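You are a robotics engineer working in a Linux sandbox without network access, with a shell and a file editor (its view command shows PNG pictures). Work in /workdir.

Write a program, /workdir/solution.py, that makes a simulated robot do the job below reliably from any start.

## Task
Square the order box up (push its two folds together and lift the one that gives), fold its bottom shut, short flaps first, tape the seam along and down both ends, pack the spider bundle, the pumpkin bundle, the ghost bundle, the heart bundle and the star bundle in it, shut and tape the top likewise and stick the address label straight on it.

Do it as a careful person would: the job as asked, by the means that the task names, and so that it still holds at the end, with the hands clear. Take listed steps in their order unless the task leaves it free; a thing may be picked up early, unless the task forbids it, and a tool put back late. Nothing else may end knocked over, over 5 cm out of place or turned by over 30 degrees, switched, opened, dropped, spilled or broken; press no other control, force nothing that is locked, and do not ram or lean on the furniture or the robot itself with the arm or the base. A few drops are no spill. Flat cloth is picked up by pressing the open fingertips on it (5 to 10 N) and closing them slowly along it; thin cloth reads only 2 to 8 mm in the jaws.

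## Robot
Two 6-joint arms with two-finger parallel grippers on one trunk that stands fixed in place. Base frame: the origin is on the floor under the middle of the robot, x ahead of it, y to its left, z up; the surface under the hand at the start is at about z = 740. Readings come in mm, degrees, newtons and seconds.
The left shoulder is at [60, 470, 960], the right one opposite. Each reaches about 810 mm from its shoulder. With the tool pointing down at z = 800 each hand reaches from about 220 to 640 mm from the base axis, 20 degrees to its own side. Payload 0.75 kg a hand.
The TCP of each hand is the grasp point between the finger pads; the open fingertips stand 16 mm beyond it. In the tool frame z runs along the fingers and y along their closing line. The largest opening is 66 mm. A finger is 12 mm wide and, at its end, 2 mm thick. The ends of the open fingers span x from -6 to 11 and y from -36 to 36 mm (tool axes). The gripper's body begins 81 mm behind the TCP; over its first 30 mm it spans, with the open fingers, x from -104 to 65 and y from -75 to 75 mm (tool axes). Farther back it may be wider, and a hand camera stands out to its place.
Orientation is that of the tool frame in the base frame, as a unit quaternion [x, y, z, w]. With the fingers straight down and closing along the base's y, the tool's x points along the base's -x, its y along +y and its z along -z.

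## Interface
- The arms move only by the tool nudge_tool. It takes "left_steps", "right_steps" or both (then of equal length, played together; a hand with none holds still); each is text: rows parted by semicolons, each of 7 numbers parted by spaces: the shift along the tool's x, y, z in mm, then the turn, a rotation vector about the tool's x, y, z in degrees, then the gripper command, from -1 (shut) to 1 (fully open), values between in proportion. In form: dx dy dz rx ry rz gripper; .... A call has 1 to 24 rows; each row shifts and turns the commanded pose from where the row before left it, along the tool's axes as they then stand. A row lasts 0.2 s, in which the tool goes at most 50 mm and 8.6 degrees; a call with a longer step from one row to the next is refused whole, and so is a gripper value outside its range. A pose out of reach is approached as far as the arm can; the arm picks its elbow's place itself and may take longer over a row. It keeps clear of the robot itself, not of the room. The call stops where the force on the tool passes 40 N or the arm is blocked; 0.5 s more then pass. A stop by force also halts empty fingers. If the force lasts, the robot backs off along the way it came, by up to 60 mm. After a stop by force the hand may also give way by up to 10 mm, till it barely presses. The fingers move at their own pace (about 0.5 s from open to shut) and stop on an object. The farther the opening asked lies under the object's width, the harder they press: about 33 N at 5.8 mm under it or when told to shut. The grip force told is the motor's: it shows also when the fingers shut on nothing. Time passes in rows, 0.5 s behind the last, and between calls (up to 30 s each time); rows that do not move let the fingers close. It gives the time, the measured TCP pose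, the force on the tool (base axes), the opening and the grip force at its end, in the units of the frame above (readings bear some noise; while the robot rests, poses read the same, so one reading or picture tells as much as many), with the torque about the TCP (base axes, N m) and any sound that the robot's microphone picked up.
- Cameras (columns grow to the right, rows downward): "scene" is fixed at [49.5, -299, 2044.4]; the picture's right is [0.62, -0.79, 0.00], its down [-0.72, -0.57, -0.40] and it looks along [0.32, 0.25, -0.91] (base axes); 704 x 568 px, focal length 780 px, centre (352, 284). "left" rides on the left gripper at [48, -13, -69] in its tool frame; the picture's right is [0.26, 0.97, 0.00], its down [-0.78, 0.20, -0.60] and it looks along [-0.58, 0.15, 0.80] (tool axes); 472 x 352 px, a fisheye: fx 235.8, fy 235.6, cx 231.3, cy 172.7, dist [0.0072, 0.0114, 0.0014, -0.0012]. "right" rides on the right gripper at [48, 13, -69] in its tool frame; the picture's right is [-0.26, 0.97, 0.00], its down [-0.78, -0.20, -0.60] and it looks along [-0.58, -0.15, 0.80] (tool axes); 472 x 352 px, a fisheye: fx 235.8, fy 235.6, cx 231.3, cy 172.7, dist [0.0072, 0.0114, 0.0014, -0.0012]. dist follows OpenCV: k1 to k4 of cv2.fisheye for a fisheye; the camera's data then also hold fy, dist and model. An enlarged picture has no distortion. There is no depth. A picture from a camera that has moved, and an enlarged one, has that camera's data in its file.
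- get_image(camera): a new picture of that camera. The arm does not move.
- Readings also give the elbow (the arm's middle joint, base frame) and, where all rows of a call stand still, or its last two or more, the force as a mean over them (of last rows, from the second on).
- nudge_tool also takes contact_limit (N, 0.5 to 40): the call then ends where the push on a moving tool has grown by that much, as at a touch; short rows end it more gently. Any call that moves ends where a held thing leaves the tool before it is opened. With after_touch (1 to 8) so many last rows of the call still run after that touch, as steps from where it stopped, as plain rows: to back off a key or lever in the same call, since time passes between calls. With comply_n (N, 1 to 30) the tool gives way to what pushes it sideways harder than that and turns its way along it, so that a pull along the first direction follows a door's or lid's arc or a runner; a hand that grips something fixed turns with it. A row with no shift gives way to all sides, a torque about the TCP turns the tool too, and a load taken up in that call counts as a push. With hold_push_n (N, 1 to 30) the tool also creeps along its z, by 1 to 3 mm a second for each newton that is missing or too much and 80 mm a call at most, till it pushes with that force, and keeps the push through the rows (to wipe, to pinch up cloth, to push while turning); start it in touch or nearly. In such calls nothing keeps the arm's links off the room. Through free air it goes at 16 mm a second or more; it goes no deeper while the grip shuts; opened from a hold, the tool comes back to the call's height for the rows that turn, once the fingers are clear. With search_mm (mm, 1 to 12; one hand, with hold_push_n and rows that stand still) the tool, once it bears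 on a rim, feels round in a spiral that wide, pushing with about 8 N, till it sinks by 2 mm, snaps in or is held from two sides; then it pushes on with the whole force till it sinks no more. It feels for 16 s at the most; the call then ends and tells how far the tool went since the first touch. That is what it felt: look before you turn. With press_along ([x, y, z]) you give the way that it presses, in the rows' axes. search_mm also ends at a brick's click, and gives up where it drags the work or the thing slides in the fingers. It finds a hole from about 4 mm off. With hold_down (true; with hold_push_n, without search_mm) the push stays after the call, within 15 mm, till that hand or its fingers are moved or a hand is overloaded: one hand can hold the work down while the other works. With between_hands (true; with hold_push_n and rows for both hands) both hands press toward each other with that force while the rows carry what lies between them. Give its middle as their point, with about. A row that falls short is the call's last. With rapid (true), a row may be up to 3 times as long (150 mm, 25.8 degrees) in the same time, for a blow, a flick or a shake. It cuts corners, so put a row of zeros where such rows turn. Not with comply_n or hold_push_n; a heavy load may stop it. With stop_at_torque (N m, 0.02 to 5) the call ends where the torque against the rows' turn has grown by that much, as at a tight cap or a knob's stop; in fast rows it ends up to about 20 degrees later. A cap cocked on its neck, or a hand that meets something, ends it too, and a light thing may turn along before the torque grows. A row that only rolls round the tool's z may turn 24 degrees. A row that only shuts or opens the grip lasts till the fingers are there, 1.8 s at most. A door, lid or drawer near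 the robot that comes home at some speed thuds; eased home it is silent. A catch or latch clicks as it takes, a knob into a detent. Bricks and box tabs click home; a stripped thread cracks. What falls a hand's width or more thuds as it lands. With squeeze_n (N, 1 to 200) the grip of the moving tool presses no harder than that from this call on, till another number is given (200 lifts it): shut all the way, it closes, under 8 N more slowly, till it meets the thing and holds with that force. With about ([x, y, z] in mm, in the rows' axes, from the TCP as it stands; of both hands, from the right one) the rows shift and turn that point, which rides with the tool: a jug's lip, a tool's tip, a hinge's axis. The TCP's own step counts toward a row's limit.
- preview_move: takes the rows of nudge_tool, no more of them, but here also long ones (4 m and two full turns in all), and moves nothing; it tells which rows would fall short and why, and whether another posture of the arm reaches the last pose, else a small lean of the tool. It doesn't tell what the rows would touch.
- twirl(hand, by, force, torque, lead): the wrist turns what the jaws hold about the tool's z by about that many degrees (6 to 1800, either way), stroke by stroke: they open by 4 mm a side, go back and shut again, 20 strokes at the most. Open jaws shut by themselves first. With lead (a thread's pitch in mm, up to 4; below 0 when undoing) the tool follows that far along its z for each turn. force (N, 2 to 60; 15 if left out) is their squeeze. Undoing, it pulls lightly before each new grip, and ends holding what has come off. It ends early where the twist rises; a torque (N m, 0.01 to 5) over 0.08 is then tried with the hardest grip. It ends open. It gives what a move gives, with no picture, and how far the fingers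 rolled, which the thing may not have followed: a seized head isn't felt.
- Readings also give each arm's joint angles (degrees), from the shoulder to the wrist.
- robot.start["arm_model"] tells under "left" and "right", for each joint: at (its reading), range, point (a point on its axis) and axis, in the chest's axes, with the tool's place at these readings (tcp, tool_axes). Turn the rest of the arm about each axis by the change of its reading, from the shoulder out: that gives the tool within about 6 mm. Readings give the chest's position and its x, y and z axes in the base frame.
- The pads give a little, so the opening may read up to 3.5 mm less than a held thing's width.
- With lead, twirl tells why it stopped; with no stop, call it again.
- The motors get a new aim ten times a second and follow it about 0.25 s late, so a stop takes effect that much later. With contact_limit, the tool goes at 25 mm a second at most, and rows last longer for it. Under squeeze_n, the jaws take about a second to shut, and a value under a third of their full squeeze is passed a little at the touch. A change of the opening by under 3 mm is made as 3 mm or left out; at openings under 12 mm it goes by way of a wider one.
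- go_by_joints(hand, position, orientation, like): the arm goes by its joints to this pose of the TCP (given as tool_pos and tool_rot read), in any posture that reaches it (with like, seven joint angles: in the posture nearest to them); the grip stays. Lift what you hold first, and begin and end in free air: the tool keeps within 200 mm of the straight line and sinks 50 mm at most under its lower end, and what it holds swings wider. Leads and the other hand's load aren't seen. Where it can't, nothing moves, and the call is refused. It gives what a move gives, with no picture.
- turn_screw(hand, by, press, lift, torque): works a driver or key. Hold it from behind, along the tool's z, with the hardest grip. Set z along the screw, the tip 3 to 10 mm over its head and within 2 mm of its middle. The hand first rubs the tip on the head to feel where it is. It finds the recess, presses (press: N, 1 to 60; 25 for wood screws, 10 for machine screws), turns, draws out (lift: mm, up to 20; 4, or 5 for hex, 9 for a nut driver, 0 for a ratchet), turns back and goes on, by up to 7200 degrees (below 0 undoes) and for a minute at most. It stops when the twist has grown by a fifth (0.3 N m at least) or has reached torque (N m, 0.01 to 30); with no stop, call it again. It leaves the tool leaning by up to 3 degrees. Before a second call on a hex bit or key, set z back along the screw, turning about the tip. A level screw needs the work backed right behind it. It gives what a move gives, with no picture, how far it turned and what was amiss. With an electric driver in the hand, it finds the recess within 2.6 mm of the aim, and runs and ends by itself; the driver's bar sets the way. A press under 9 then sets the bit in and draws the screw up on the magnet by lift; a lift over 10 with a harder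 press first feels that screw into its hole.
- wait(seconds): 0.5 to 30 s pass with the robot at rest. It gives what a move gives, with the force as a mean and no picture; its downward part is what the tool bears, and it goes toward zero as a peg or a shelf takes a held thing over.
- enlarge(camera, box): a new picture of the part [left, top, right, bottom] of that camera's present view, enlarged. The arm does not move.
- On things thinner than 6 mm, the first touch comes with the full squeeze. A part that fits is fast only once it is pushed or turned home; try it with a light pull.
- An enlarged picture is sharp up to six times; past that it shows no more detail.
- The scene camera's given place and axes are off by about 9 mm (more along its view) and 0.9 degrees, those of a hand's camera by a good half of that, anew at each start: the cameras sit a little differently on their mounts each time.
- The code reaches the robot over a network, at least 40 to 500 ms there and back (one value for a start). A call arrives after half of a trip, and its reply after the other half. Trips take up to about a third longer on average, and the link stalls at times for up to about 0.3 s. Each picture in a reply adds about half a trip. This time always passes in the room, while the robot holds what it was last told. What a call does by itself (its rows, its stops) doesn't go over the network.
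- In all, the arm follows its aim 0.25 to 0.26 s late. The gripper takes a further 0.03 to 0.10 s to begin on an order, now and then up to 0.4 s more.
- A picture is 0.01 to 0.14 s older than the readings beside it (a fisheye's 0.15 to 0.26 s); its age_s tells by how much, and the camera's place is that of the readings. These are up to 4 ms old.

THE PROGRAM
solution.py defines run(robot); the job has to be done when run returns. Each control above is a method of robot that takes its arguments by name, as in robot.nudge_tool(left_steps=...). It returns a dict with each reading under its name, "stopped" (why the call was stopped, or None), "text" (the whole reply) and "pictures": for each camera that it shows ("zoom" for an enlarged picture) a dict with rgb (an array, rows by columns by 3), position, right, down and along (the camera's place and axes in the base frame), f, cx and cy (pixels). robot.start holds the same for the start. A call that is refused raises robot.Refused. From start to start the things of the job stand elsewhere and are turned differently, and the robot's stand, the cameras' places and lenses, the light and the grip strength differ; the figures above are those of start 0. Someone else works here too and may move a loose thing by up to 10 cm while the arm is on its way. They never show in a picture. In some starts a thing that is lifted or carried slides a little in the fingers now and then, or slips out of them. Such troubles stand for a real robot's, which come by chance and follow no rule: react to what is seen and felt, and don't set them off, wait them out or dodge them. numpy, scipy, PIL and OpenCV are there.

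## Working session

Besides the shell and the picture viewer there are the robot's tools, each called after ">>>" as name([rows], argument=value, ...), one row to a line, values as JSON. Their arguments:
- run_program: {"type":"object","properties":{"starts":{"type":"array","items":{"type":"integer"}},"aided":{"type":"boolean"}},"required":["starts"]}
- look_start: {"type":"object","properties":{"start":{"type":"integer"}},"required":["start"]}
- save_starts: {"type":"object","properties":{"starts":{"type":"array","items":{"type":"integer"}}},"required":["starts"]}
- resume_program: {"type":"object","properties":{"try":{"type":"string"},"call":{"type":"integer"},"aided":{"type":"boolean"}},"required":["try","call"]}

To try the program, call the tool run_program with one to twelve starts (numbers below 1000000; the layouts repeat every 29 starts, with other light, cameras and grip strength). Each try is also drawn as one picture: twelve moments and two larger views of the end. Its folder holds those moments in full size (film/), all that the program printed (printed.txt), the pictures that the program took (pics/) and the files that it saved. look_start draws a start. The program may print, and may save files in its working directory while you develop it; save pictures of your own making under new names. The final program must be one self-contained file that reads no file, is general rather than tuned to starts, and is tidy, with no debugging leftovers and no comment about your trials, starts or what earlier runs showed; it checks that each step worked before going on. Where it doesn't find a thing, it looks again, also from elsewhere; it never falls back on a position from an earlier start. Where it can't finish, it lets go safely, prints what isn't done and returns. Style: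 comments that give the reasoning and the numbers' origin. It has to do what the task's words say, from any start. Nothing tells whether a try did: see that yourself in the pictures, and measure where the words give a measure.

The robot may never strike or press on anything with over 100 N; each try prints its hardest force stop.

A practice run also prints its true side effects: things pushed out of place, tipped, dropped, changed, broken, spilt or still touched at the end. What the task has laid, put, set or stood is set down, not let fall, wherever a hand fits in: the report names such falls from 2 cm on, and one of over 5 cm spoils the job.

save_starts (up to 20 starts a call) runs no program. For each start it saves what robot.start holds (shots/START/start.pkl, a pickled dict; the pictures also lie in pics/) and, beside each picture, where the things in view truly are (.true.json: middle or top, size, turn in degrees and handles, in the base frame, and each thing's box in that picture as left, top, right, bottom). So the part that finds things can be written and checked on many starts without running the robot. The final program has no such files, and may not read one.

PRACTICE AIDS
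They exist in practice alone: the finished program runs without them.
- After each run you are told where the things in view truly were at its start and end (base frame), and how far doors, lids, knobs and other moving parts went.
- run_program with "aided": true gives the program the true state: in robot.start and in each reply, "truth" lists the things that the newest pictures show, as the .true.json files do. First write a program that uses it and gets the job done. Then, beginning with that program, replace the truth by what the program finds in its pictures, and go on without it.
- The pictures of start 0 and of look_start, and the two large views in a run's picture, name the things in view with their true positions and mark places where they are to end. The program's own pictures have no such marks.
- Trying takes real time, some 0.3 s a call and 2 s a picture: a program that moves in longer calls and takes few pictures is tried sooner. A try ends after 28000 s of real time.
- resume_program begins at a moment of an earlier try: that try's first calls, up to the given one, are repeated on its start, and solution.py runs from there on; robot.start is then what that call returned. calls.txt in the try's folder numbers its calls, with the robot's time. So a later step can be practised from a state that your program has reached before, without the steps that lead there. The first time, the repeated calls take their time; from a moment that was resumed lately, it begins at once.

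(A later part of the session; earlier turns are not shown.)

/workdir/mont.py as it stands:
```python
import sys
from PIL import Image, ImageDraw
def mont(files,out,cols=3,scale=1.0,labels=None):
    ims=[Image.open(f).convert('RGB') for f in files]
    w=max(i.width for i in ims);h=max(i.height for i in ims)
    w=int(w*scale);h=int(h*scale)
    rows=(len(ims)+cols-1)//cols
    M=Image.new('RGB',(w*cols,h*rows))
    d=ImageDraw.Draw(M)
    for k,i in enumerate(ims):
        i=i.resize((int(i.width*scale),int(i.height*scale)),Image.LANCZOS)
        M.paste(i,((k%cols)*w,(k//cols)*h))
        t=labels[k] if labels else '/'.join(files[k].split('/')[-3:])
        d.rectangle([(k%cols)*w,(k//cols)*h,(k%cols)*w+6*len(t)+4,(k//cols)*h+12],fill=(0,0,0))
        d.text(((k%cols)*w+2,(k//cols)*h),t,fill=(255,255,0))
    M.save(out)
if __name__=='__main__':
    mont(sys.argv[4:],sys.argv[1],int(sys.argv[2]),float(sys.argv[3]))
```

```bash
cd /workdir; ls runs | tail -30; diff src_073/6_job.py src/6_job.py | head -220
```

```text
072_start11
072_start20
072_start22
072_start26
072_start3
072_start7
072_start8
072_start9
073_start29
073_start31
073_start33
073_start34
073_start36
073_start37
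073_start38
073_start40
073_start43
073_start48
073_start53
073_start54
074_start29
074_start30
074_start31
074_start36
074_start37
074_start38
074_start40
074_start48
074_start53
074_start54
68,69c68,69
<     def again(self, step, times=3):
<         """Try a step until it works. Every step begins with a look, so it copes with what a failed try has changed."""
---
>     def again(self, step, shapes=(), times=3):
>         """Try a step until it works. After a failure the box is sought anew, in the shapes that it may now have."""
75a76
>                 self.find_box(shapes or [{}])
143,146c144,145
<             if q is None:
<                 return -50
<             worst = min(worst, spare(q), q[2] - 22)      # the elbow is as good as straight at 22 degrees
<             if things is not None:
---
>             worst = min(worst, ease_of(q))
>             if q is not None and things is not None:
179,181c178,182
<             poses += [('right', between_short_flaps(top, 100, 33)), *astride_short_flaps(top, 15, 95).items()]
<             if z > TABLE + 120:
<                 poses += [('right', on_upper_flap(Site.of(place, TABLE + 140), 90, -10, -8, 0))]
---
>             poses += [('right', between_short_flaps(top, 100, 33))]
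>             if self.box.lying:
>                 poses += [('right', on_upper_flap(Site.of(place, TABLE + 140), 90, -10, -8, 0)), *astride_short_flaps(top, 8, 88).items()]
>             else:
>                 poses += by_short_flaps(top, 40).items()
241c242,243
<             return self.ease([item for pair in poses[-2:] for item in pair.items()], near) + 11
---
>             carrying = self.ease(by_short_flaps(Site.of(place, TABLE + 91), 30).items())
>             return min(self.ease([item for pair in poses[-2:] for item in pair.items()], near) + 11, carrying + 4)
267c269,270
<                          lambda: self.ease(at_folds(flat, 15, (3, 3)).items(), near), lambda: self.flap_slant(place)[1]):
---
>                          lambda: self.ease([*at_folds(flat, 15, (3, 3)).items(), ('right', astride_fold(flat, 135))], near),
>                          lambda: self.flap_slant(place)[1]):
312c315
<         """Push the folds together and lift the right one, by a tip that high over the table. Gives the table's height."""
---
>         """Push the folds together and lift the right one, by a tip that high over the table."""
349,360c352,378
<         if shorter > 3 and self.look('scene', moved=(25, 8), shear=8) and self.box.shear > 15:
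<             return table[1]
<         self.box.shear = FLAT
<         self.go(mm=6, touching=True, **both([tips(0, 6, 4), tips(15, 0, 4)]))
<         raise Trouble('the fold did not give')
< 
<     def raise_walls(self, table):
<         """Swing the walls up, with the left tip as a stop, and on past square: their creases spring back by 50 degrees."""
<         flat = Site.of(self.place, TABLE + table)
<         stop = self.arm['left'].pose.but(push=5 * flat.u)
<         rising = [at_rising_fold(flat, shear) for shear in np.linspace(min(self.box.shear + 3, 70), 76, 7)]
<         self.go(mm=7, touching=True, left=[stop] * len(rising), right=[pose.but(push=5 * unit(stop.p - pose.p)) for pose in rising])
---
>         if shorter < 3 or not self.look('scene', moved=(25, 8), shear=8) or self.box.shear < 15:
>             self.box.shear = FLAT
>             self.go(mm=6, touching=True, **both([tips(0, 6, 4), tips(15, 0, 4)]))
>             raise Trouble('the fold did not give')
>         # The walls spring back by 50 degrees, so from 76 they stay far enough open for the fingers to get round the fold.
>         flat, stop = Site.of(self.place, TABLE + table[1]), left.pose.but(push=5 * flat.u - 3 * Z)
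>         arc = [at_rising_fold(flat, shear) for shear in (*np.linspace(min(self.box.shear + 3, 70), 76, 7), *range(68, 19, -8))]
>         self.go(mm=8, touching=True, left=[stop] * len(arc), right=[pose.but(push=4 * unit(stop.p - pose.p)) for pose in arc])
>         self.go(mm=10, touching=True, left=stop.but(push=ZERO).moved(10 * (Z - flat.u)), right=arc[-1].moved(25 * flat.u))
>         self.box.shear = 25
>         self.go(left=left.aim.moved(80 * Z), right=right.aim.moved(70 * Z))
> 
>     def bend_walls(self):
>         """Swing the walls up, with the left tip as a stop, and on past square to where they meet, 135 degrees."""
>         flat = Site.of(self.place, TABLE)
>         self.to(left=at_folds(flat, 15, (90, 0))['left'], right=astride_fold(flat, self.box.shear).moved(35 * flat.u + 65 * Z))
>         self.see('left', 'right', 'scene', moved=(15, 4), shear=6)
>         if self.box.shear < 14:
>             raise Trouble('the box has fallen shut')
>         flat = Site.of(self.place, TABLE)
>         stop = at_folds(flat, 0, (0, 0))['left'].but(push=4 * flat.u - 5 * Z)
>         self.go(mm=15, left=at_folds(flat, 12, (12, 0))['left'], right=astride_fold(flat, self.box.shear).moved(30 * flat.u + 6 * Z))
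>         self.go(mm=5, touching=True, left=[stop.but(push=-5 * Z).moved(-12 * flat.u), stop],
>                 right=[astride_fold(flat, self.box.shear).moved(out * flat.u + 3 * Z) for out in (15, 0)])
>         arc = [astride_fold(flat, shear, -3 * flat.u - down * Z) for shear, down in zip(np.linspace(self.box.shear, 76, 8), np.linspace(0, 4, 8))]
>         self.go(mm=7, touching=True, left=[stop] * len(arc), right=arc)
>         peek()
363c381
<         self.go(mm=7, touching=True, left=stop, right=at_rising_fold(flat, 79, pinning))
---
>         self.go(mm=7, touching=True, left=stop, right=astride_fold(flat, 79, pinning))
365c383
<                 right=[at_rising_fold(flat, shear, pinning) for shear in (82, 88, 96)])
---
>                 right=[astride_fold(flat, shear, pinning) for shear in (82, 88, 96)])
368,369c386,387
<         self.go(mm=7, touching=True, right=[at_rising_fold(flat, shear, -down * Z - on * flat.u)
<                                             for shear, down, on in ((105, 13, 3), (115, 9, 1), (125, 7, 0), (136, 6, 0))])
---
>         self.go(mm=7, touching=True, right=[astride_fold(flat, shear, -down * Z - on * flat.u)
>                                             for shear, down, on in ((105, 13, 2), (115, 10, 1), (125, 8, 0), (135, 8, 0))])
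371,373c389,394
<         log('height', self.arm['right'].pose.p[2] - flat.c[2])
<         self.go(mm=8, touching=True, right=[at_rising_fold(flat, shear, -2 * Z) for shear in range(128, 87, -8)])
<         self.go(right=[self.arm['right'].aim.but(push=ZERO).moved(out * flat.u + up * Z) for out, up in ((5, 25), (60, 70))])
---
>         self.go(mm=8, touching=True, right=[astride_fold(flat, shear, -2 * Z) for shear in range(128, 79, -8)])
>         self.go(right=[self.arm['right'].aim.but(push=ZERO).moved(out * flat.u + up * Z) for out, up in ((15, 15), (50, 90))])
>         self.box.shear = 84
>         self.see('scene', 'right', moved=(40, 10), shear=8)
>         if self.box.shear < 70:
>             raise Trouble('the box does not stay square')
377,391c398,404
<         table = self.again(lambda: self.open_folds(next(seams)), times=6)
<         for _ in range(3):
<             self.raise_walls(table)
<             self.box.shear = 85
<             if not self.look('scene', 'right', moved=(60, 12), shear=8):
<                 self.find_box({'shear': shear} for shear in range(10, 111, 20))
<             if self.box.shear > 70:
<                 return
<             flat = Site.of(self.place, TABLE + table)
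<             right = at_rising_fold(flat, self.box.shear)
<             self.to(left=at_folds(flat, 15, (100, 0))['left'], right=right.moved(25 * flat.u + 60 * Z))
<             self.go(mm=10, left=at_folds(flat, 10, (4, 0))['left'], right=right.moved(10 * flat.u))
<             self.settle('right')
<             self.go(mm=4, touching=True, left=at_folds(flat, 0, (2, 0))['left'], right=right)
<         raise Trouble('the box does not stay square')
---
> 
>         def attempt():
>             if self.box.shear < 14:
>                 self.open_folds(next(seams))
>             self.bend_walls()
> 
>         self.again(attempt, [{'shear': shear} for shear in (FLAT, 25, 45, 65, 85)], times=8)
485c498
<         self.go(mm=10, touching=True, **both([{hand: on_long_flap(top, hand, angle, up) for hand in HANDS} for angle, up in ((70, 3), (62, 45))]))
---
>         self.go(mm=10, touching=True, **{hand: on_long_flap(top, hand, 90, 80).moved(35 * side * top.e) for hand, side in SIDE.items()})
```

```bash
cd /workdir; ./lg 074_54 400 '^$' 200 | sed -n 25,110p
```

```text
29 edge 214.5 board [384. 300. -90.] gun [324. -398. 0.] label [570. -196. -9.] scores [92.5 58.2 73.8 85.4]
30 ===== 1 choose
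30 place choose_stand [350. -110. -35.] room 31 ease 18
30 ===== 2 square
30 room [386.9 49.8 -113.1] -4.2 (([403. , -5.8, -102. ]), 10)
30 leans {'left': ([-85., 0., 0.]), 'right': ([215., 0., 0.])} [(6.6), (7.0)]
31 to/travel l [421 129 836] err [1. 1.1 -3.2] F [-4 3 1] w 0
32 to/travel r [301 -148 838] err [-1.2 -0.5 -1.2] F [1 1 2] w 0
35 fit l+r+s ok 180 0.99 s1 [387.1 49.7 -113.2] shear 2 [0. -0. -0. 0.] | true front [389. 46. 742.] yaw -114.0 tilt 0 b=178 l=2
36 open_folds/make_room l [419 130 763] err [-1. 2. -0.7] F [1 -1 2] w 0 | r [302 -148 765] err [-0.7 0.3 1.3] F [0 0 1] w 0
37 open_folds/make_room l [424 83 747] err [3.5 5.9 -1.8] F [-4 8 9] w 0 | r [358 -214 752] err [-0.8 2.2 2.9] F [-2 3 5] w 0
38 open_folds/make_room l [420 78 830] err [-1. 0.5 -8.6] F [1 0 -2] w 0 | r [361 -216 838] err [3.2 0.1 -0.7] F [0 -1 -3] w 0
41 fit l+r+s ok 196 0.94 s2 [404.5 -3.1 -102.9] shear 2 [-1. -0. 0. 0.] | true front [407. -7. 742.] yaw -104.0 tilt 0 b=178 l=2
41 room [404.5 -3.1 -102.9] 10 None
42 to/travel l [432 120 839] err [0.1 0.8 -0.8] F [5 -3 -2] w 0
43 to/travel r [343 -270 843] err [-0.6 0.7 2.6] F [4 2 -1] w 0
46 fit l+r+s ok 212 0.96 s2 [404.7 -3.2 -102.9] shear 2 [-0. 0. 1. 0.] | true front [407. -7. 742.] yaw -104.0 tilt 0 b=178 l=2 r=2
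47 attempt/open_folds l [435 118 757] err [2.3 -1. 5.1] F [-3 1 2] w 0 | r [341 -272 750] err [-2.3 -0.4 -1.9] F [-2 -1 2] w 0
48 open_folds/feel_down l [435 118 745] err [2. -1. 3.3] F [-3 2 2] w 0 | r [346 -270 743] err [3.4 1.7 1.1] F [-2 -2 2] w 0
49 open_folds/feel_down l [436 118 742] err [2.9 -1. 2.8] F [-2 2 2] w 0 | r [347 -269 740] err [4. 1.8 0.7] F [-1 0 3] w 0
50 open_folds/feel_down l [437 117 742] err [4.3 -1.6 4.6] F [-2 1 0] w 0 | r [348 -269 740] err [4.6 2.3 3.1] F [-6 -4 10] w 0
51 open_folds/feel_down l [437 117 739] err [4.1 -1.5 4.9] F [-3 3 5] w 0
52 open_folds/feel_down l [437 117 739] err [4.3 -1.8 7.4] F [-5 7 10] w 0
53 attempt/open_folds r [348 -267 753] err [4.3 1.4 1.7] F [0 0 -2] w 0
54 attempt/open_folds r [345 -264 746] err [0.1 -0.3 -0.5] F [-2 -1 2] w 0
55 attempt/open_folds l [426 100 742] err [-3.5 -3.9 2.5] F [-2 2 0] w 0
56 attempt/open_folds r [348 -259 744] err [0.5 -5.7 -2.5] F [-4 -9 4] w 0
57 attempt/open_folds l [428 104 742] err [-0.9 -0.1 2.5] F [-1 14 3] w 0 | r [346 -258 745] err [-0.2 -0.9 -1.6] F [0 -12 -2] w 0
58 attempt/open_folds l [428 105 743] err [-0.9 0.6 3.6] F [1 27 1] w 0 | r [342 -256 745] err [-4.7 0.6 -1.2] F [-6 -25 -2] w 0
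59 attempt/open_folds l [429 105 743] err [-0.8 0.7 3.8] F [3 29 0] w 0 | r [343 -255 746] err [-3.8 1.1 -0.9] F [-7 -28 0] w 0
60 attempt/open_folds l [429 104 743] err [-0.6 -0.2 4. ] F [2 24 0] w 0 | r [346 -254 773] err [-0. 2.5 1.3] F [-5 -22 0] w 0
61 peek front [408. -7. 743.] yaw -104.0 tilt 0 b=167 l=13 r=13
62 attempt/open_folds l [429 102 744] err [-0.6 -1.5 5. ] F [3 22 0] w 0 | r [361 -240 823] err [13.3 10.5 16.2] F [-6 -18 6] w 0
63 peek front [411. -10. 743.] yaw -102.0 tilt 1 b=146 l=34 r=34
63 span [370.7 370.9 370.3 368.5] 12.2
64 fit s ok 146 0.92 s4 [409.5 -9.4 -101.6] shear 35 [0. -0. 1. 2.] | true front [411. -10. 743.] yaw -102.0 tilt 1 b=145 l=35 r=35
66 attempt/open_folds l [428 99 746] err [-1. -3.2 1.8] F [1 4 1] w 0 | r [359 -257 795] err [-0.3 -1.4 -0.2] F [0 -4 2] w 0
67 attempt/open_folds l [429 113 750] err [-2.1 1. -4.9] F [4 -3 -2] w 0 | r [352 -281 794] err [-2. -0.9 -0.5] F [3 2 -3] w 0
68 attempt/open_folds l [430 111 831] err [-0.9 -1.1 -3.3] F [0 1 -2] w 0 | r [354 -282 866] err [0.5 -2.6 1. ] F [0 -1 -3] w 0
69 to/travel l [434 114 828] err [-1. 0.7 -2. ] F [1 -1 2] w 0
70 to/travel r [360 -245 858] err [-1.5 -1. -1.4] F [-4 -2 0] w 66
73 fit l+r+s ok 217 0.87 s2 [407.6 -10.8 -101. ] shear 22 [1. -1. 1. 2.] | true front [409. -13. 742.] yaw -101.0 tilt 0 b=159 l=21 r=21
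74 attempt/bend_walls l [433 109 758] err [1.7 0.1 6.4] F [1 -1 1] w 0 | r [361 -245 790] err [-1.9 -0.9 -1.5] F [1 0 2] w 66
75 attempt/bend_walls l [430 99 739] err [1.9 1.9 -0.5] F [-2 8 10] w 0 | r [370 -214 789] err [1.8 0.3 -0.3] F [-3 -2 1] w 66
76 attempt/bend_walls l [430 98 739] err [2. 0.8 -0.7] F [-3 8 6] w 0 | r [395 -133 879] err [9.3 -10.6 3.3] F [-6 -21 13] w 66
77 peek front [412. -16. 747.] yaw -100.0 tilt 2 b=111 l=69 r=69
78 attempt/bend_walls l [431 98 739] err [2. 0.8 -0.8] F [-3 10 7] w 0 | r [395 -131 880] err [8.1 -14.8 2.6] F [-6 -24 20] w 66
79 attempt/bend_walls l [451 216 866] err [-0.3 0.8 -4.2] F [2 0 -3] w 0 | r [385 -91 856] err [-9.3 -9. -23.7] F [-3 -4 1] w 66
80 peek front [421. 70. 742.] yaw -102.0 tilt 0 b=129 lb=2 l=51 r=51
81 to/travel l [273 661 1004] err [2.9 0.7 4.3] F [4 2 2] w 66
82 attempt/bend_walls r [409 -33 828] err [3.7 -12.2 -8.8] F [-3 -12 9] w 66
83 peek front [434. 146. 742.] yaw -95.0 tilt 0 b=141 r=39
84 attempt/bend_walls r [385 -116 872] err [-2.1 -1.3 -5.9] F [3 4 -1] w 66
85 attempt/bend_walls r [379 -164 968] err [1.5 0.2 -0.6] F [0 0 -3] w 66
87 fit s+r BAD 231 0.22 s10 [407.6 -10.8 -101. ] shear 84 [1. -1. 1. 2.] | true front [432. 147. 742.] yaw -96.0 tilt 0 b=156 r=24
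87 the box does not look as it should; trying again
88 again/back_off l [273 662 1007] err [1.7 1.4 3.2] F [0 0 -1] w 66
89 again/back_off l [271 660 1031] err [-0.3 -0. 2.5] F [1 0 -3] w 66
90 again/back_off l [271 660 1032] err [-0.2 0.1 3. ] F [2 1 -2] w 66
91 again/back_off r [380 -164 971] err [0.2 -0. 0.6] F [-1 0 -3] w 66
92 again/back_off r [378 -174 994] err [0.1 -1. 1.6] F [0 0 -3] w 66
93 again/back_off r [379 -174 995] err [0.4 -1.1 2.3] F [0 0 -2] w 66
94 to/travel l [270 659 1001] err [0.4 -0.5 1.1] F [1 0 2] w 66
95 to/travel r [268 -661 1000] err [-2.4 -1.3 0.1] F [3 -3 0] w 66
96 fit s ok 212 1.00 s16 [430.6 148.3 -95.8] shear 24 [-3. 1. 4. 3.] | true front [432. 147. 742.] yaw -96.0 tilt 0 
96 fit s ok 215 1.00 s30 [430.5 148.2 -95.8] shear 25 [-2. 1. 3. 3.] | true front [432. 147. 742.] yaw -96.0 tilt 0 
96 fit s ok 210 1.00 s36 [430.1 148.2 -95.9] shear 26 [0. 0. 2. 4.] | true front [432. 147. 742.] yaw -96.0 tilt 0 
96 fit s ok 172 0.99 s32 [429.8 148.9 -95.9] shear 26 [4. 3. 1. 5.] | true front [432. 147. 742.] yaw -96.0 tilt 0 
96 fit s BAD 152 0.18 s2 [407.6 -10.8 -101. ] shear 85 [1. -1. 1. 2.] | true front [432. 147. 742.] yaw -96.0 tilt 0 
97 to/travel l [444 275 828] err [1.2 2.4 -2. ] F [-4 2 1] w 0
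98 to/travel r [404 -88 854] err [-2.4 2.9 -2.2] F [-3 -4 1] w 66
101 fit l+r+s ok 246 0.98 s2 [430.3 148.6 -95.7] shear 24 [-3. 0. 3. 4.] | true front [432. 147. 742.] yaw -96.0 tilt 0 b=156 l=24 r=24
102 attempt/bend_walls l [441 271 751] err [-2. 0.9 -0.6] F [-4 0 4] w 0 | r [405 -86 797] err [-1.7 -0.6 -2. ] F [1 1 1] w 66
103 attempt/bend_walls l [446 255 746] err [4.7 -3.5 6.5] F [-4 4 15] w 0 | r [411 -54 796] err [0.7 1.3 0.3] F [-3 -4 1] w 66
104 attempt/bend_walls l [447 256 747] err [5.6 -1.8 7. ] F [-3 7 18] w 0 | r [429 28 881] err [10.3 -7.2 4.5] F [-5 -16 8] w 66
105 peek front [437. 143. 746.] yaw -94.0 tilt 2 b=109 l=71 r=71
106 attempt/bend_walls l [447 256 747] err [5.7 -1.6 6.9] F [-3 6 16] w 0 | r [428 27 876] err [8.3 -14.4 -1.5] F [-4 -20 16] w 66
107 attempt/bend_walls l [455 377 868] err [1.2 -0.9 -2.5] F [0 0 -4] w 0 | r [430 62 878] err [7.2 -14.8 -1.9] F [-7 -23 18] w 66
108 peek front [439. 172. 742.] yaw -94.0 tilt 0 b=105 l=75 r=75
109 to/travel l [273 657 1000] err [2.6 -2.6 0.4] F [3 3 0] w 66
109 lean right 4 [428. 128. 853.]
109 lean right 5 [429. 132. 848.]
109 lean right 6 [429. 135. 842.]
109 lean right 6 [429. 139. 837.]
110 attempt/bend_walls r [427 133 837] err [-2.6 -5.4 0.5] F [-6 -10 14] w 65
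111 peek front [433. 143. 742.] yaw -95.0 tilt 0 b=45 r=135
```

```bash
cd /workdir; ./lg 074_29 400 '^$' 190 | sed -n 24,62p; echo; ./lg 074_37 400 '^$' 190 | grep -n -B6 -A1 STOP | head -30; echo; ./lg 074_36 400 '^$' 190 | grep -n -B4 -A1 STOP | head -14; ls runs/074_start29 runs/074_start29/film | head -40
```

```text
29 fit r ok 120 0.98 s4 [455.7 -23.8 -77.2] shear 2 [0. -0. 0. 0.] | true front [457. -23. 742.] yaw -78.0 tilt 0 b=178
29 edge 244.5 board [468. 225. -96.] gun [318. -404. -3.] label [654. -268. 0.] scores [79.1 69.1 78.1 90.5]
30 ===== 1 choose
30 place choose_stand [350. -110. -35.] room 18 ease 19
30 ===== 2 square
30 room [455.7 -23.8 -77.2] -8.6 (([412.9, -53.6, -102. ]), (-1.1))
30 leans {'left': ([-85., 0., 0.]), 'right': ([215., 0., 0.])} [(6.6), (7.0)]
31 to/travel l [436 60 831] err [-0.6 1.1 -8. ] F [-6 7 0] w 0
32 to/travel r [502 -233 839] err [-0.9 0.3 -0.5] F [-6 -4 1] w 0
35 fit l+r+s ok 206 0.96 s8 [457.1 -21.6 -77.1] shear 2 [-1. -0. 1. 1.] | true front [457. -23. 742.] yaw -78.0 tilt 0 b=178 l=2
36 open_folds/make_room l [437 61 763] err [0.3 1.9 -1. ] F [2 -1 1] w 0 | r [503 -232 764] err [-0.6 1.1 0.3] F [1 1 1] w 0
38 open_folds/make_room l [435 33 749] err [4.1 3.6 -0.3] F [-3 7 8] w 0 | r [381 -260 762] err [12.9 3.7 13.1] F [9 3 12] w 0
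39 open_folds/make_room l [429 30 833] err [-1.6 0.9 -5.6] F [0 1 -2] w 0 | r [370 -263 840] err [1.4 0.7 1.1] F [0 0 -3] w 0
42 fit l+r+s ok 198 0.93 s9 [420.6 -52.5 -100.9] shear 2 [-1. -0. 1. 2.] | true front [420. -55. 742.] yaw -101.0 tilt 0 b=178 l=2
42 room [420.6 -52.5 -100.9] -14.8 (([384.2, -36.6, -96. ]), (-1.7))
42 leans {'left': ([-85., 0., 0.]), 'right': ([215., 0., 0.])} [(6.6), (7.0)]
43 to/travel l [436 30 844] err [-0.5 -0.6 5. ] F [-7 8 0] w 0
44 to/travel r [381 -264 840] err [1.2 -0.6 1.1] F [-4 -2 2] w 0
47 fit l+r+s ok 217 0.95 s4 [420.9 -51.9 -100.9] shear 2 [-2. -0. 2. 2.] | true front [420. -55. 742.] yaw -101.0 tilt 0 b=178 l=2
48 open_folds/make_room l [437 31 764] err [0. -0.4 0.1] F [2 -2 1] w 0 | r [380 -265 765] err [-0.2 -1.1 1.2] F [0 1 3] w 0
49 open_folds/make_room l [401 49 753] err [8. 1.2 3.9] F [8 -6 6] w 0 | r [373 -251 760] err [11. -0.8 10.8] F [9 -2 14] w 0
50 open_folds/make_room l [394 48 835] err [0.7 -0.3 -4.2] F [1 0 -3] w 0 | r [361 -249 837] err [-0.3 1.1 -2.2] F [-2 0 -3] w 0
53 fit l+r+s ok 221 0.91 s3 [391.5 -34.4 -97.7] shear 2 [-2. -0. 2. 2.] | true front [391. -38. 742.] yaw -98.0 tilt 0 b=178 l=2
53 room [391.5 -34.4 -97.7] -3.1 None
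54 to/travel l [409 90 842] err [1.2 0.3 1.9] F [6 -4 -1] w 0
55 to/travel r [355 -307 842] err [0.2 0.4 2.4] F [4 2 -2] w 0
58 fit l+r+s ok 296 0.95 s3 [392. -33.4 -97.7] shear 2 [-2. 1. 2. 3.] | true front [391. -38. 742.] yaw -98.0 tilt 0 b=178 l=2 r=2
59 attempt/open_folds l [412 90 757] err [2.8 -0.9 4.7] F [0 0 2] w 0 | r [355 -307 752] err [0.1 -0.7 -0.1] F [-3 0 2] w 0
60 STOP stopped in row 3 (right hand): the force on the tool passed its limit at 42 N (the readings are from after the stop); the commanded pose is now the me
60 open_folds/feel_down l [409 90 743] err [0. 0. 0.] F [-1 0 0] w 0 | r [360 -304 752] err [0. 0. 0.] F [0 0 1] w 0
60 stopped in row 3 (right hand): the force on the tool passed its limit at 42 N (the readings are from after the stop); the commanded pose is now the measured one; trying again
61 again/back_off l [409 91 743] err [-0.4 0.4 -0. ] F [0 1 -2] w 0
62 again/back_off l [412 99 769] err [2. -0.7 3.8] F [4 -3 -2] w 0
63 again/back_off l [411 99 893] err [0.9 -0.9 4.5] F [0 0 -2] w 0
64 again/back_off r [360 -307 750] err [0.4 -2.7 -0.9] F [2 1 -2] w 0
65 again/back_off r [361 -315 776] err [2.8 -1.5 2. ] F [4 1 -4] w 0
66 again/back_off r [359 -315 892] err [0.8 -1.9 2.8] F [0 0 -4] w 0
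67 to/travel l [270 660 1001] err [-0.3 -0.2 0.7] F [3 2 2] w 66
68 to/travel r [269 -661 1004] err [-1.1 -0.9 3.7] F [0 0 -3] w 66

49-58 attempt/open_folds r [407 -476 748] err [1.1 -0.8 -2.3] F [4 -1 -3] w 0
50-59 attempt/open_folds r [405 -470 745] err [-1.2 0.7 -0. ] F [0 0 2] w 0
51-60 attempt/open_folds l [418 -91 739] err [1.9 2.4 0.2] F [-5 13 8] w 0
52-61 attempt/open_folds r [407 -468 745] err [1.1 -7.5 0.1] F [2 -10 0] w 0
53-62 attempt/open_folds l [419 -92 739] err [2.4 1.7 0.4] F [-8 27 11] w 0 | r [403 -467 746] err [-2.7 -3.2 0.8] F [-2 -18 0] w 0
54-63 attempt/open_folds l [419 -92 739] err [2.5 1.4 0.5] F [-7 27 10] w 0 | r [402 -466 747] err [-3.9 -3. 2. ] F [0 -20 -2] w 0
55:64 STOP stopped in row 1 (left hand): the force on the tool passed its limit at 40 N (the readings are from after the stop); the commanded pose is now the mea
56-64 attempt/open_folds l [420 -92 739] err [0. 0. 0.] F [-4 4 0] w 0 | r [403 -467 748] err [0. 0. 0.] F [1 -1 -1] w 0
--
96-101 attempt/open_folds l [421 -76 739] err [-3.3 1.1 -8.9] F [5 -8 -1] w 0 | r [409 -475 799] err [0.4 1.5 -0.1] F [-5 2 1] w 0
97-102 attempt/open_folds l [423 -75 818] err [-1.3 2.4 -10.7] F [-1 0 -2] w 0 | r [408 -476 869] err [-0.6 0.9 -0.1] F [-1 0 -4] w 0
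98-103 to/travel l [423 -77 839] err [0.6 -1.1 9.1] F [-7 8 0] w 0
99-104 to/travel r [408 -440 859] err [-1.1 0. -0.1] F [1 0 1] w 66
100-107 fit l+r+s ok 244 0.73 s12 [420.9 -193. -92.9] shear 44 [-0. -2. -2. 2.] | true b=144 l=36 r=36
101-108 attempt/bend_walls l [433 -75 774] err [6.1 -4. 21.6] F [-8 14 16] w 0 | r [412 -408 839] err [1.7 -8.9 -1.2] F [1 -9 2] w 64
102:109 STOP stopped in row 3 (left hand): the force on the tool passed its limit at 43 N (the readings are from after the stop); the commanded pose is now the mea
103-109 attempt/bend_walls l [436 -75 775] err [0. 0. 0.] F [0 3 2] w 0 | r [412 -407 837] err [0. 0. 0.] F [1 -1 0] w 65
--
181-153 fit l+r+s ok 279 0.97 s1 [456.2 -44.2 -96.1] shear 24 [1. -1. -1. 0.] | true front [463. -44. 742.] yaw -96.0 tilt 0 b=157 l=23 r=23
182-154 attempt/bend_walls l [469 71 759] err [-0.4 -6.3 7.1] F [-5 3 4] w 0 | r [432 -278 799] err [0.7 0.3 1. ] F [2 0 2] w 66
183-155 attempt/bend_walls l [471 59 750] err [3.1 -5.8 9.9] F [-3 6 16] w 0 | r [435 -251 794] err [0.5 -2.9 -0.8] F [-4 -3 1] w 66
184-156 attempt/bend_walls l [476 66 753] err [7.8 0.3 12.8] F [-4 16 25] w 0 | r [453 -176 877] err [8.5 -18.6 1. ] F [-9 -24 12] w 66
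185-157 peek front [469. -46. 748.] yaw -95.0 tilt 3 b=117 l=63 r=63
186-158 attempt/bend_walls l [477 66 752] err [8.6 1.2 12.4] F [-3 14 22] w 0 | r [453 -175 878] err [8.1 -23.3 -0.2] F [-7 -26 21] w 66
187:159 STOP stopped in row 14 (right hand): the force on the tool passed its limit at 40 N (the readings are from after the stop); the commanded pose is now the m
188-159 attempt/bend_walls l [474 151 829] err [0. 0. 0.] F [-4 2 1] w 0 | r [454 -154 875] err [0. 0. 0.] F [0 -6 6] w 66
--
205-173 fit l+r+s ok 271 0.95 s0 [465.5 -25. -93.9] shear 21 [1. 2. -1. 1.] | true front [472. -26. 742.] yaw -94.0 tilt 0 b=160 l=20 r=20
206-174 attempt/bend_walls l [475 94 753] err [1.2 -2.7 1.5] F [-5 4 3] w 0 | r [447 -258 791] err [-2.3 4.4 0.2] F [1 0 2] w 66
207-175 attempt/bend_walls l [477 85 746] err [4. -0.1 6.4] F [-4 10 15] w 0 | r [453 -234 787] err [1.3 -1.2 -1.2] F [-4 -3 3] w 66

66-74 to/travel l [395 -105 837] err [-1. -1.9 7. ] F [-5 8 0] w 0
67-75 to/travel r [378 -467 859] err [-1.4 -0.1 -0.2] F [1 -1 3] w 66
68-78 fit l+r+s ok 248 0.86 s1 [390.2 -229.4 -92.9] shear 21 [2. -1. -4. 1.] | true front [392. -228. 742.] yaw -93.0 tilt 0 b=160 l=20 r=20
69-79 attempt/bend_walls l [396 -108 752] err [-0.3 -0.3 0.1] F [-6 6 2] w 0 | r [379 -466 791] err [1.1 1.5 0.1] F [2 0 2] w 66
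70:80 STOP stopped in row 7 (left hand): the force on the tool passed its limit at 40 N (the readings are from after the stop); the commanded pose is now the mea
71-80 attempt/bend_walls l [397 -111 742] err [0. 0. 0.] F [0 0 1] w 0 | r [380 -441 787] err [0. 0. 0.] F [0 1 -1] w 66
--
117-121 to/travel r [369 -305 866] err [-1.9 -3.9 -0.7] F [0 -1 1] w 66
118-124 fit l+r+s ok 252 0.92 s2 [404.9 -67.7 -98.3] shear 26 [5. -1. 4. 2.] | true front [408. -66. 742.] yaw -99.0 tilt 0 b=157 lt=2 l=23 r=23
119-125 attempt/bend_walls l [424 40 772] err [0.9 -12.7 19.8] F [-6 0 16] w 0 | r [370 -298 799] err [-1.4 1. -1.9] F [0 -1 3] w 66
120-126 attempt/bend_walls l [422 39 750] err [1.4 -1.8 10.2] F [-10 13 26] w 0 | r [379 -270 799] err [3.9 -0.5 0.9] F [-3 -4 1] w 66
121:127 STOP stopped in row 10 (left hand): the force on the tool passed its limit at 42 N (the readings are from after the stop); the commanded pose is now the me
122-127 attempt/bend_walls l [424 39 753] err [0. 0. 0.] F [-1 1 4] w 0 | r [384 -241 837] err [0. 0. 0.] F [0 0 1] w 66
--
runs/074_start29:
calls.txt
film
film.png
fit_005_s.jpg
fit_016_l.jpg
fit_029_r.jpg
fit_035_l.jpg
fit_035_r.jpg
fit_035_s.jpg
fit_042_l.jpg
fit_042_r.jpg
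fit_042_s.jpg
fit_047_l.jpg
fit_047_r.jpg
fit_047_s.jpg
fit_053_l.jpg
fit_053_r.jpg
fit_053_s.jpg
fit_058_l.jpg
fit_058_r.jpg
fit_058_s.jpg
fit_069_s.jpg
fit_074_l.jpg
fit_074_r.jpg
fit_074_s.jpg
fit_085_s.jpg
fit_090_l.jpg
fit_090_r.jpg
fit_090_s.jpg
fit_107_s.jpg
fit_117_s.jpg
fit_123_l.jpg
fit_123_r.jpg
fit_123_s.jpg
fit_135_s.jpg
fit_141_l.jpg
fit_141_r.jpg
fit_141_s.jpg
fit_147_l.jpg
```

```bash
cd /workdir; ls runs/074_start29/pics | head -60 | tr '\n' ' '; ls runs/074_start29/film; python3 mont.py v/a.png 3 1.0 runs/074_start29/fit_058_s.jpg runs/074_start29/fit_058_r.jpg runs/074_start29/fit_042_r.jpg
```

```text
000_left.json 000_left.png 000_right.json 000_right.png 000_scene.json 000_scene.png 006_scene.json 006_scene.png 007_zoom.json 007_zoom.png 010_left.json 010_left.png 014_left.json 014_left.png 017_left.json 017_left.png 019_left.json 019_left.png 022_left.json 022_left.png 028_right.json 028_right.png 032_right.json 032_right.png 035_right.json 035_right.png 037_right.json 037_right.png 040_right.json 040_right.png 045_left.json 045_left.png 046_right.json 046_right.png 047_zoom.json 047_zoom.png 054_left.json 054_left.png 055_right.json 055_right.png 056_zoom.json 056_zoom.png 060_left.json 060_left.png 061_right.json 061_right.png 062_zoom.json 062_zoom.png 067_left.json 067_left.png 068_right.json 068_right.png 069_zoom.json 069_zoom.png 073_left.json 073_left.png 074_right.json 074_right.png 075_zoom.json 075_zoom.png 00_0s.png
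01_17s.png
02_54s.png
03_82s.png
04_105s.png
05_133s.png
06_169s.png
07_200s.png
08_240s.png
09_282s.png
10_360s.png
11_415s.png
```

View /workdir/v/a.png

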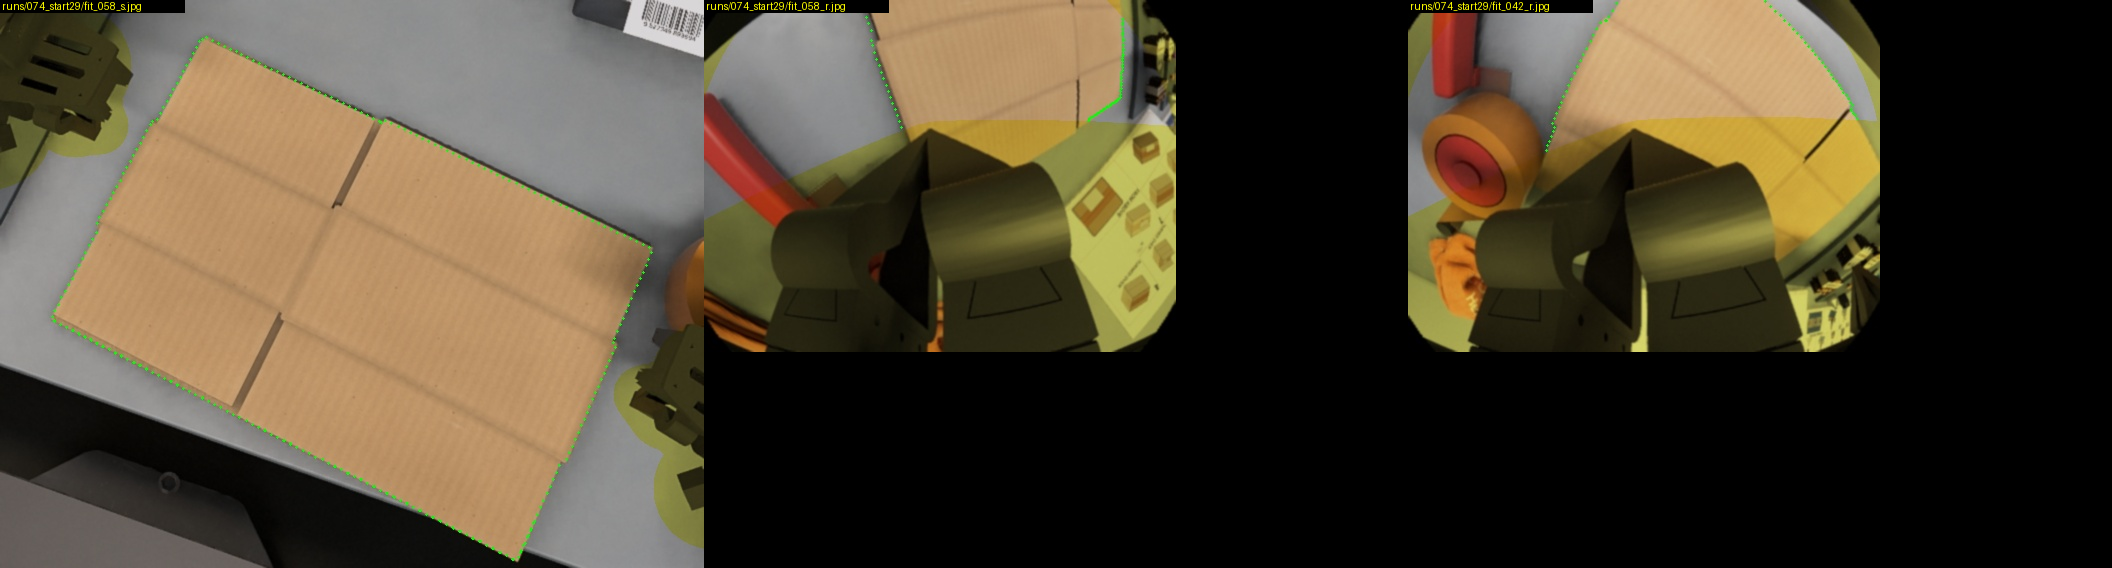

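```bash
cd /workdir; grep -n "" runs/074_start29/calls.txt | sed -n 48,84p | cut -c1-110; python3 mont.py v/a.png 3 1.0 runs/074_start29/film/03_82s.png runs/074_start29/film/04_105s.png runs/074_start29/film/05_133s.png  runs/074_start29/film/06_169s.png runs/074_start29/film/07_200s.png runs/074_start29/film/08_240s.png; grep -n "make_room\|feel_down" runs/074_start29/log.txt | cut -c1-260 | head -12
```

```text
48:48 96.2 s nudge_tool
49:49 98.8 s nudge_tool
50:50 100.6 s nudge_tool
51:51 100.7 s get_image
52:52 100.9 s get_image
53:53 101.0 s enlarge
54:54 104.8 s nudge_tool
55:55 107.4 s nudge_tool
56:56 107.5 s get_image
57:57 107.6 s get_image
58:58 107.8 s enlarge
59:59 109.8 s nudge_tool
60:60 111.4 s nudge_tool
61:61 112.8 s nudge_tool
62:62 114.5 s nudge_tool
63:63 118.0 s nudge_tool
64:64 119.3 s nudge_tool
65:65 121.2 s nudge_tool
66:66 124.3 s nudge_tool
67:67 129.2 s nudge_tool
68:68 132.8 s nudge_tool
69:69 132.9 s get_image
70:70 140.3 s nudge_tool
71:71 144.1 s nudge_tool
72:72 144.2 s get_image
73:73 144.3 s get_image
74:74 144.4 s enlarge
75:75 146.4 s nudge_tool
76:76 147.8 s nudge_tool
77:77 149.1 s nudge_tool
78:78 150.9 s nudge_tool
79:79 154.4 s nudge_tool
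80:80 155.8 s nudge_tool
81:81 157.6 s nudge_tool
82:82 160.8 s nudge_tool
83:83 165.6 s nudge_tool
84:84 169.2 s nudge_tool
34:36 open_folds/make_room l [437  61 763] err [ 0.3  1.9 -1. ] F [ 2 -1  1] w 0 q [48 54 57  0 69  0] | r [ 503 -232  764] err [-0.6  1.1  0.3] F [1 1 1] w 0 q [28 45 78  0 59 -5]
35:38 open_folds/make_room l [435  33 749] err [ 4.1  3.6 -0.3] F [-3  7  8] w 0 q [50 60 48  0 72  0] | r [ 381 -260  762] err [12.9  3.7 13.1] F [ 9  3 12] w 0 q [ 33  27 113  -1  39  -5]
36:39 open_folds/make_room l [429  30 833] err [-1.6  0.9 -5.6] F [ 0  1 -2] w 0 q [50 54 43  0 83  0] | r [ 370 -263  840] err [1.4 0.7 1.1] F [ 0  0 -3] w 0 q [ 34  16 112   0  54  -5]
43:48 open_folds/make_room l [437  31 764] err [ 0.  -0.4  0.1] F [ 2 -2  1] w 0 q [50 60 45  1 75  0] | r [ 380 -265  765] err [-0.2 -1.1  1.2] F [0 1 3] w 0 q [ 33  28 112   0  43  -5]
44:49 open_folds/make_room l [401  49 753] err [8.  1.2 3.9] F [ 8 -6  6] w 0 q [51 51 65  0 63  1] | r [ 373 -251  760] err [11.  -0.8 10.8] F [ 9 -2 14] w 0 q [ 35  28 113  -1  39  -5]
45:50 open_folds/make_room l [394  48 835] err [ 0.7 -0.3 -4.2] F [ 1  0 -3] w 0 q [52 45 61  0 75  1] | r [ 361 -249  837] err [-0.3  1.1 -2.2] F [-2  0 -3] w 0 q [ 36  17 111   0  53  -5]
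53:60 open_folds/feel_down l [409  90 743] err [0. 0. 0.] F [-1  0  0] w 0 q [38 42 92 40 38  1] | r [ 360 -304  752] err [0. 0. 0.] F [0 0 1] w 0 q [ 14  24 132  66  29 -44]
74:76 open_folds/feel_down l [409  96 742] err [0. 0. 0.] F [ 0  0 -1] w 0 q [38 41 93 41 37 -1] | r [ 360 -299  751] err [0. 0. 0.] F [0 0 1] w 0 q [ 15  24 131  65  28 -43]
94:92 open_folds/feel_down l [411  99 744] err [ 1.7 -1.3  1.9] F [-3  3  2] w 0 q [37 41 94 41 37 -1] | r [ 359 -295  749] err [3.8 1.3 7. ] F [-16 -12  28] w 0 q [ 16  25 131  66  28 -43]
95:93 open_folds/feel_down l [412  99 741] err [ 2.1 -1.6  1.8] F [-3  2  2] w 0 q [37 41 94 42 37 -2]
96:94 open_folds/feel_down l [412  99 741] err [ 2.  -1.8  3.8] F [-4  3  5] w 0 q [37 41 94 42 37 -2]
97:95 open_folds/feel_down l [412  98 741] err [ 2.2 -2.1  6.2] F [-9  7 10] w 0 q [37 41 94 42 37 -3]
```

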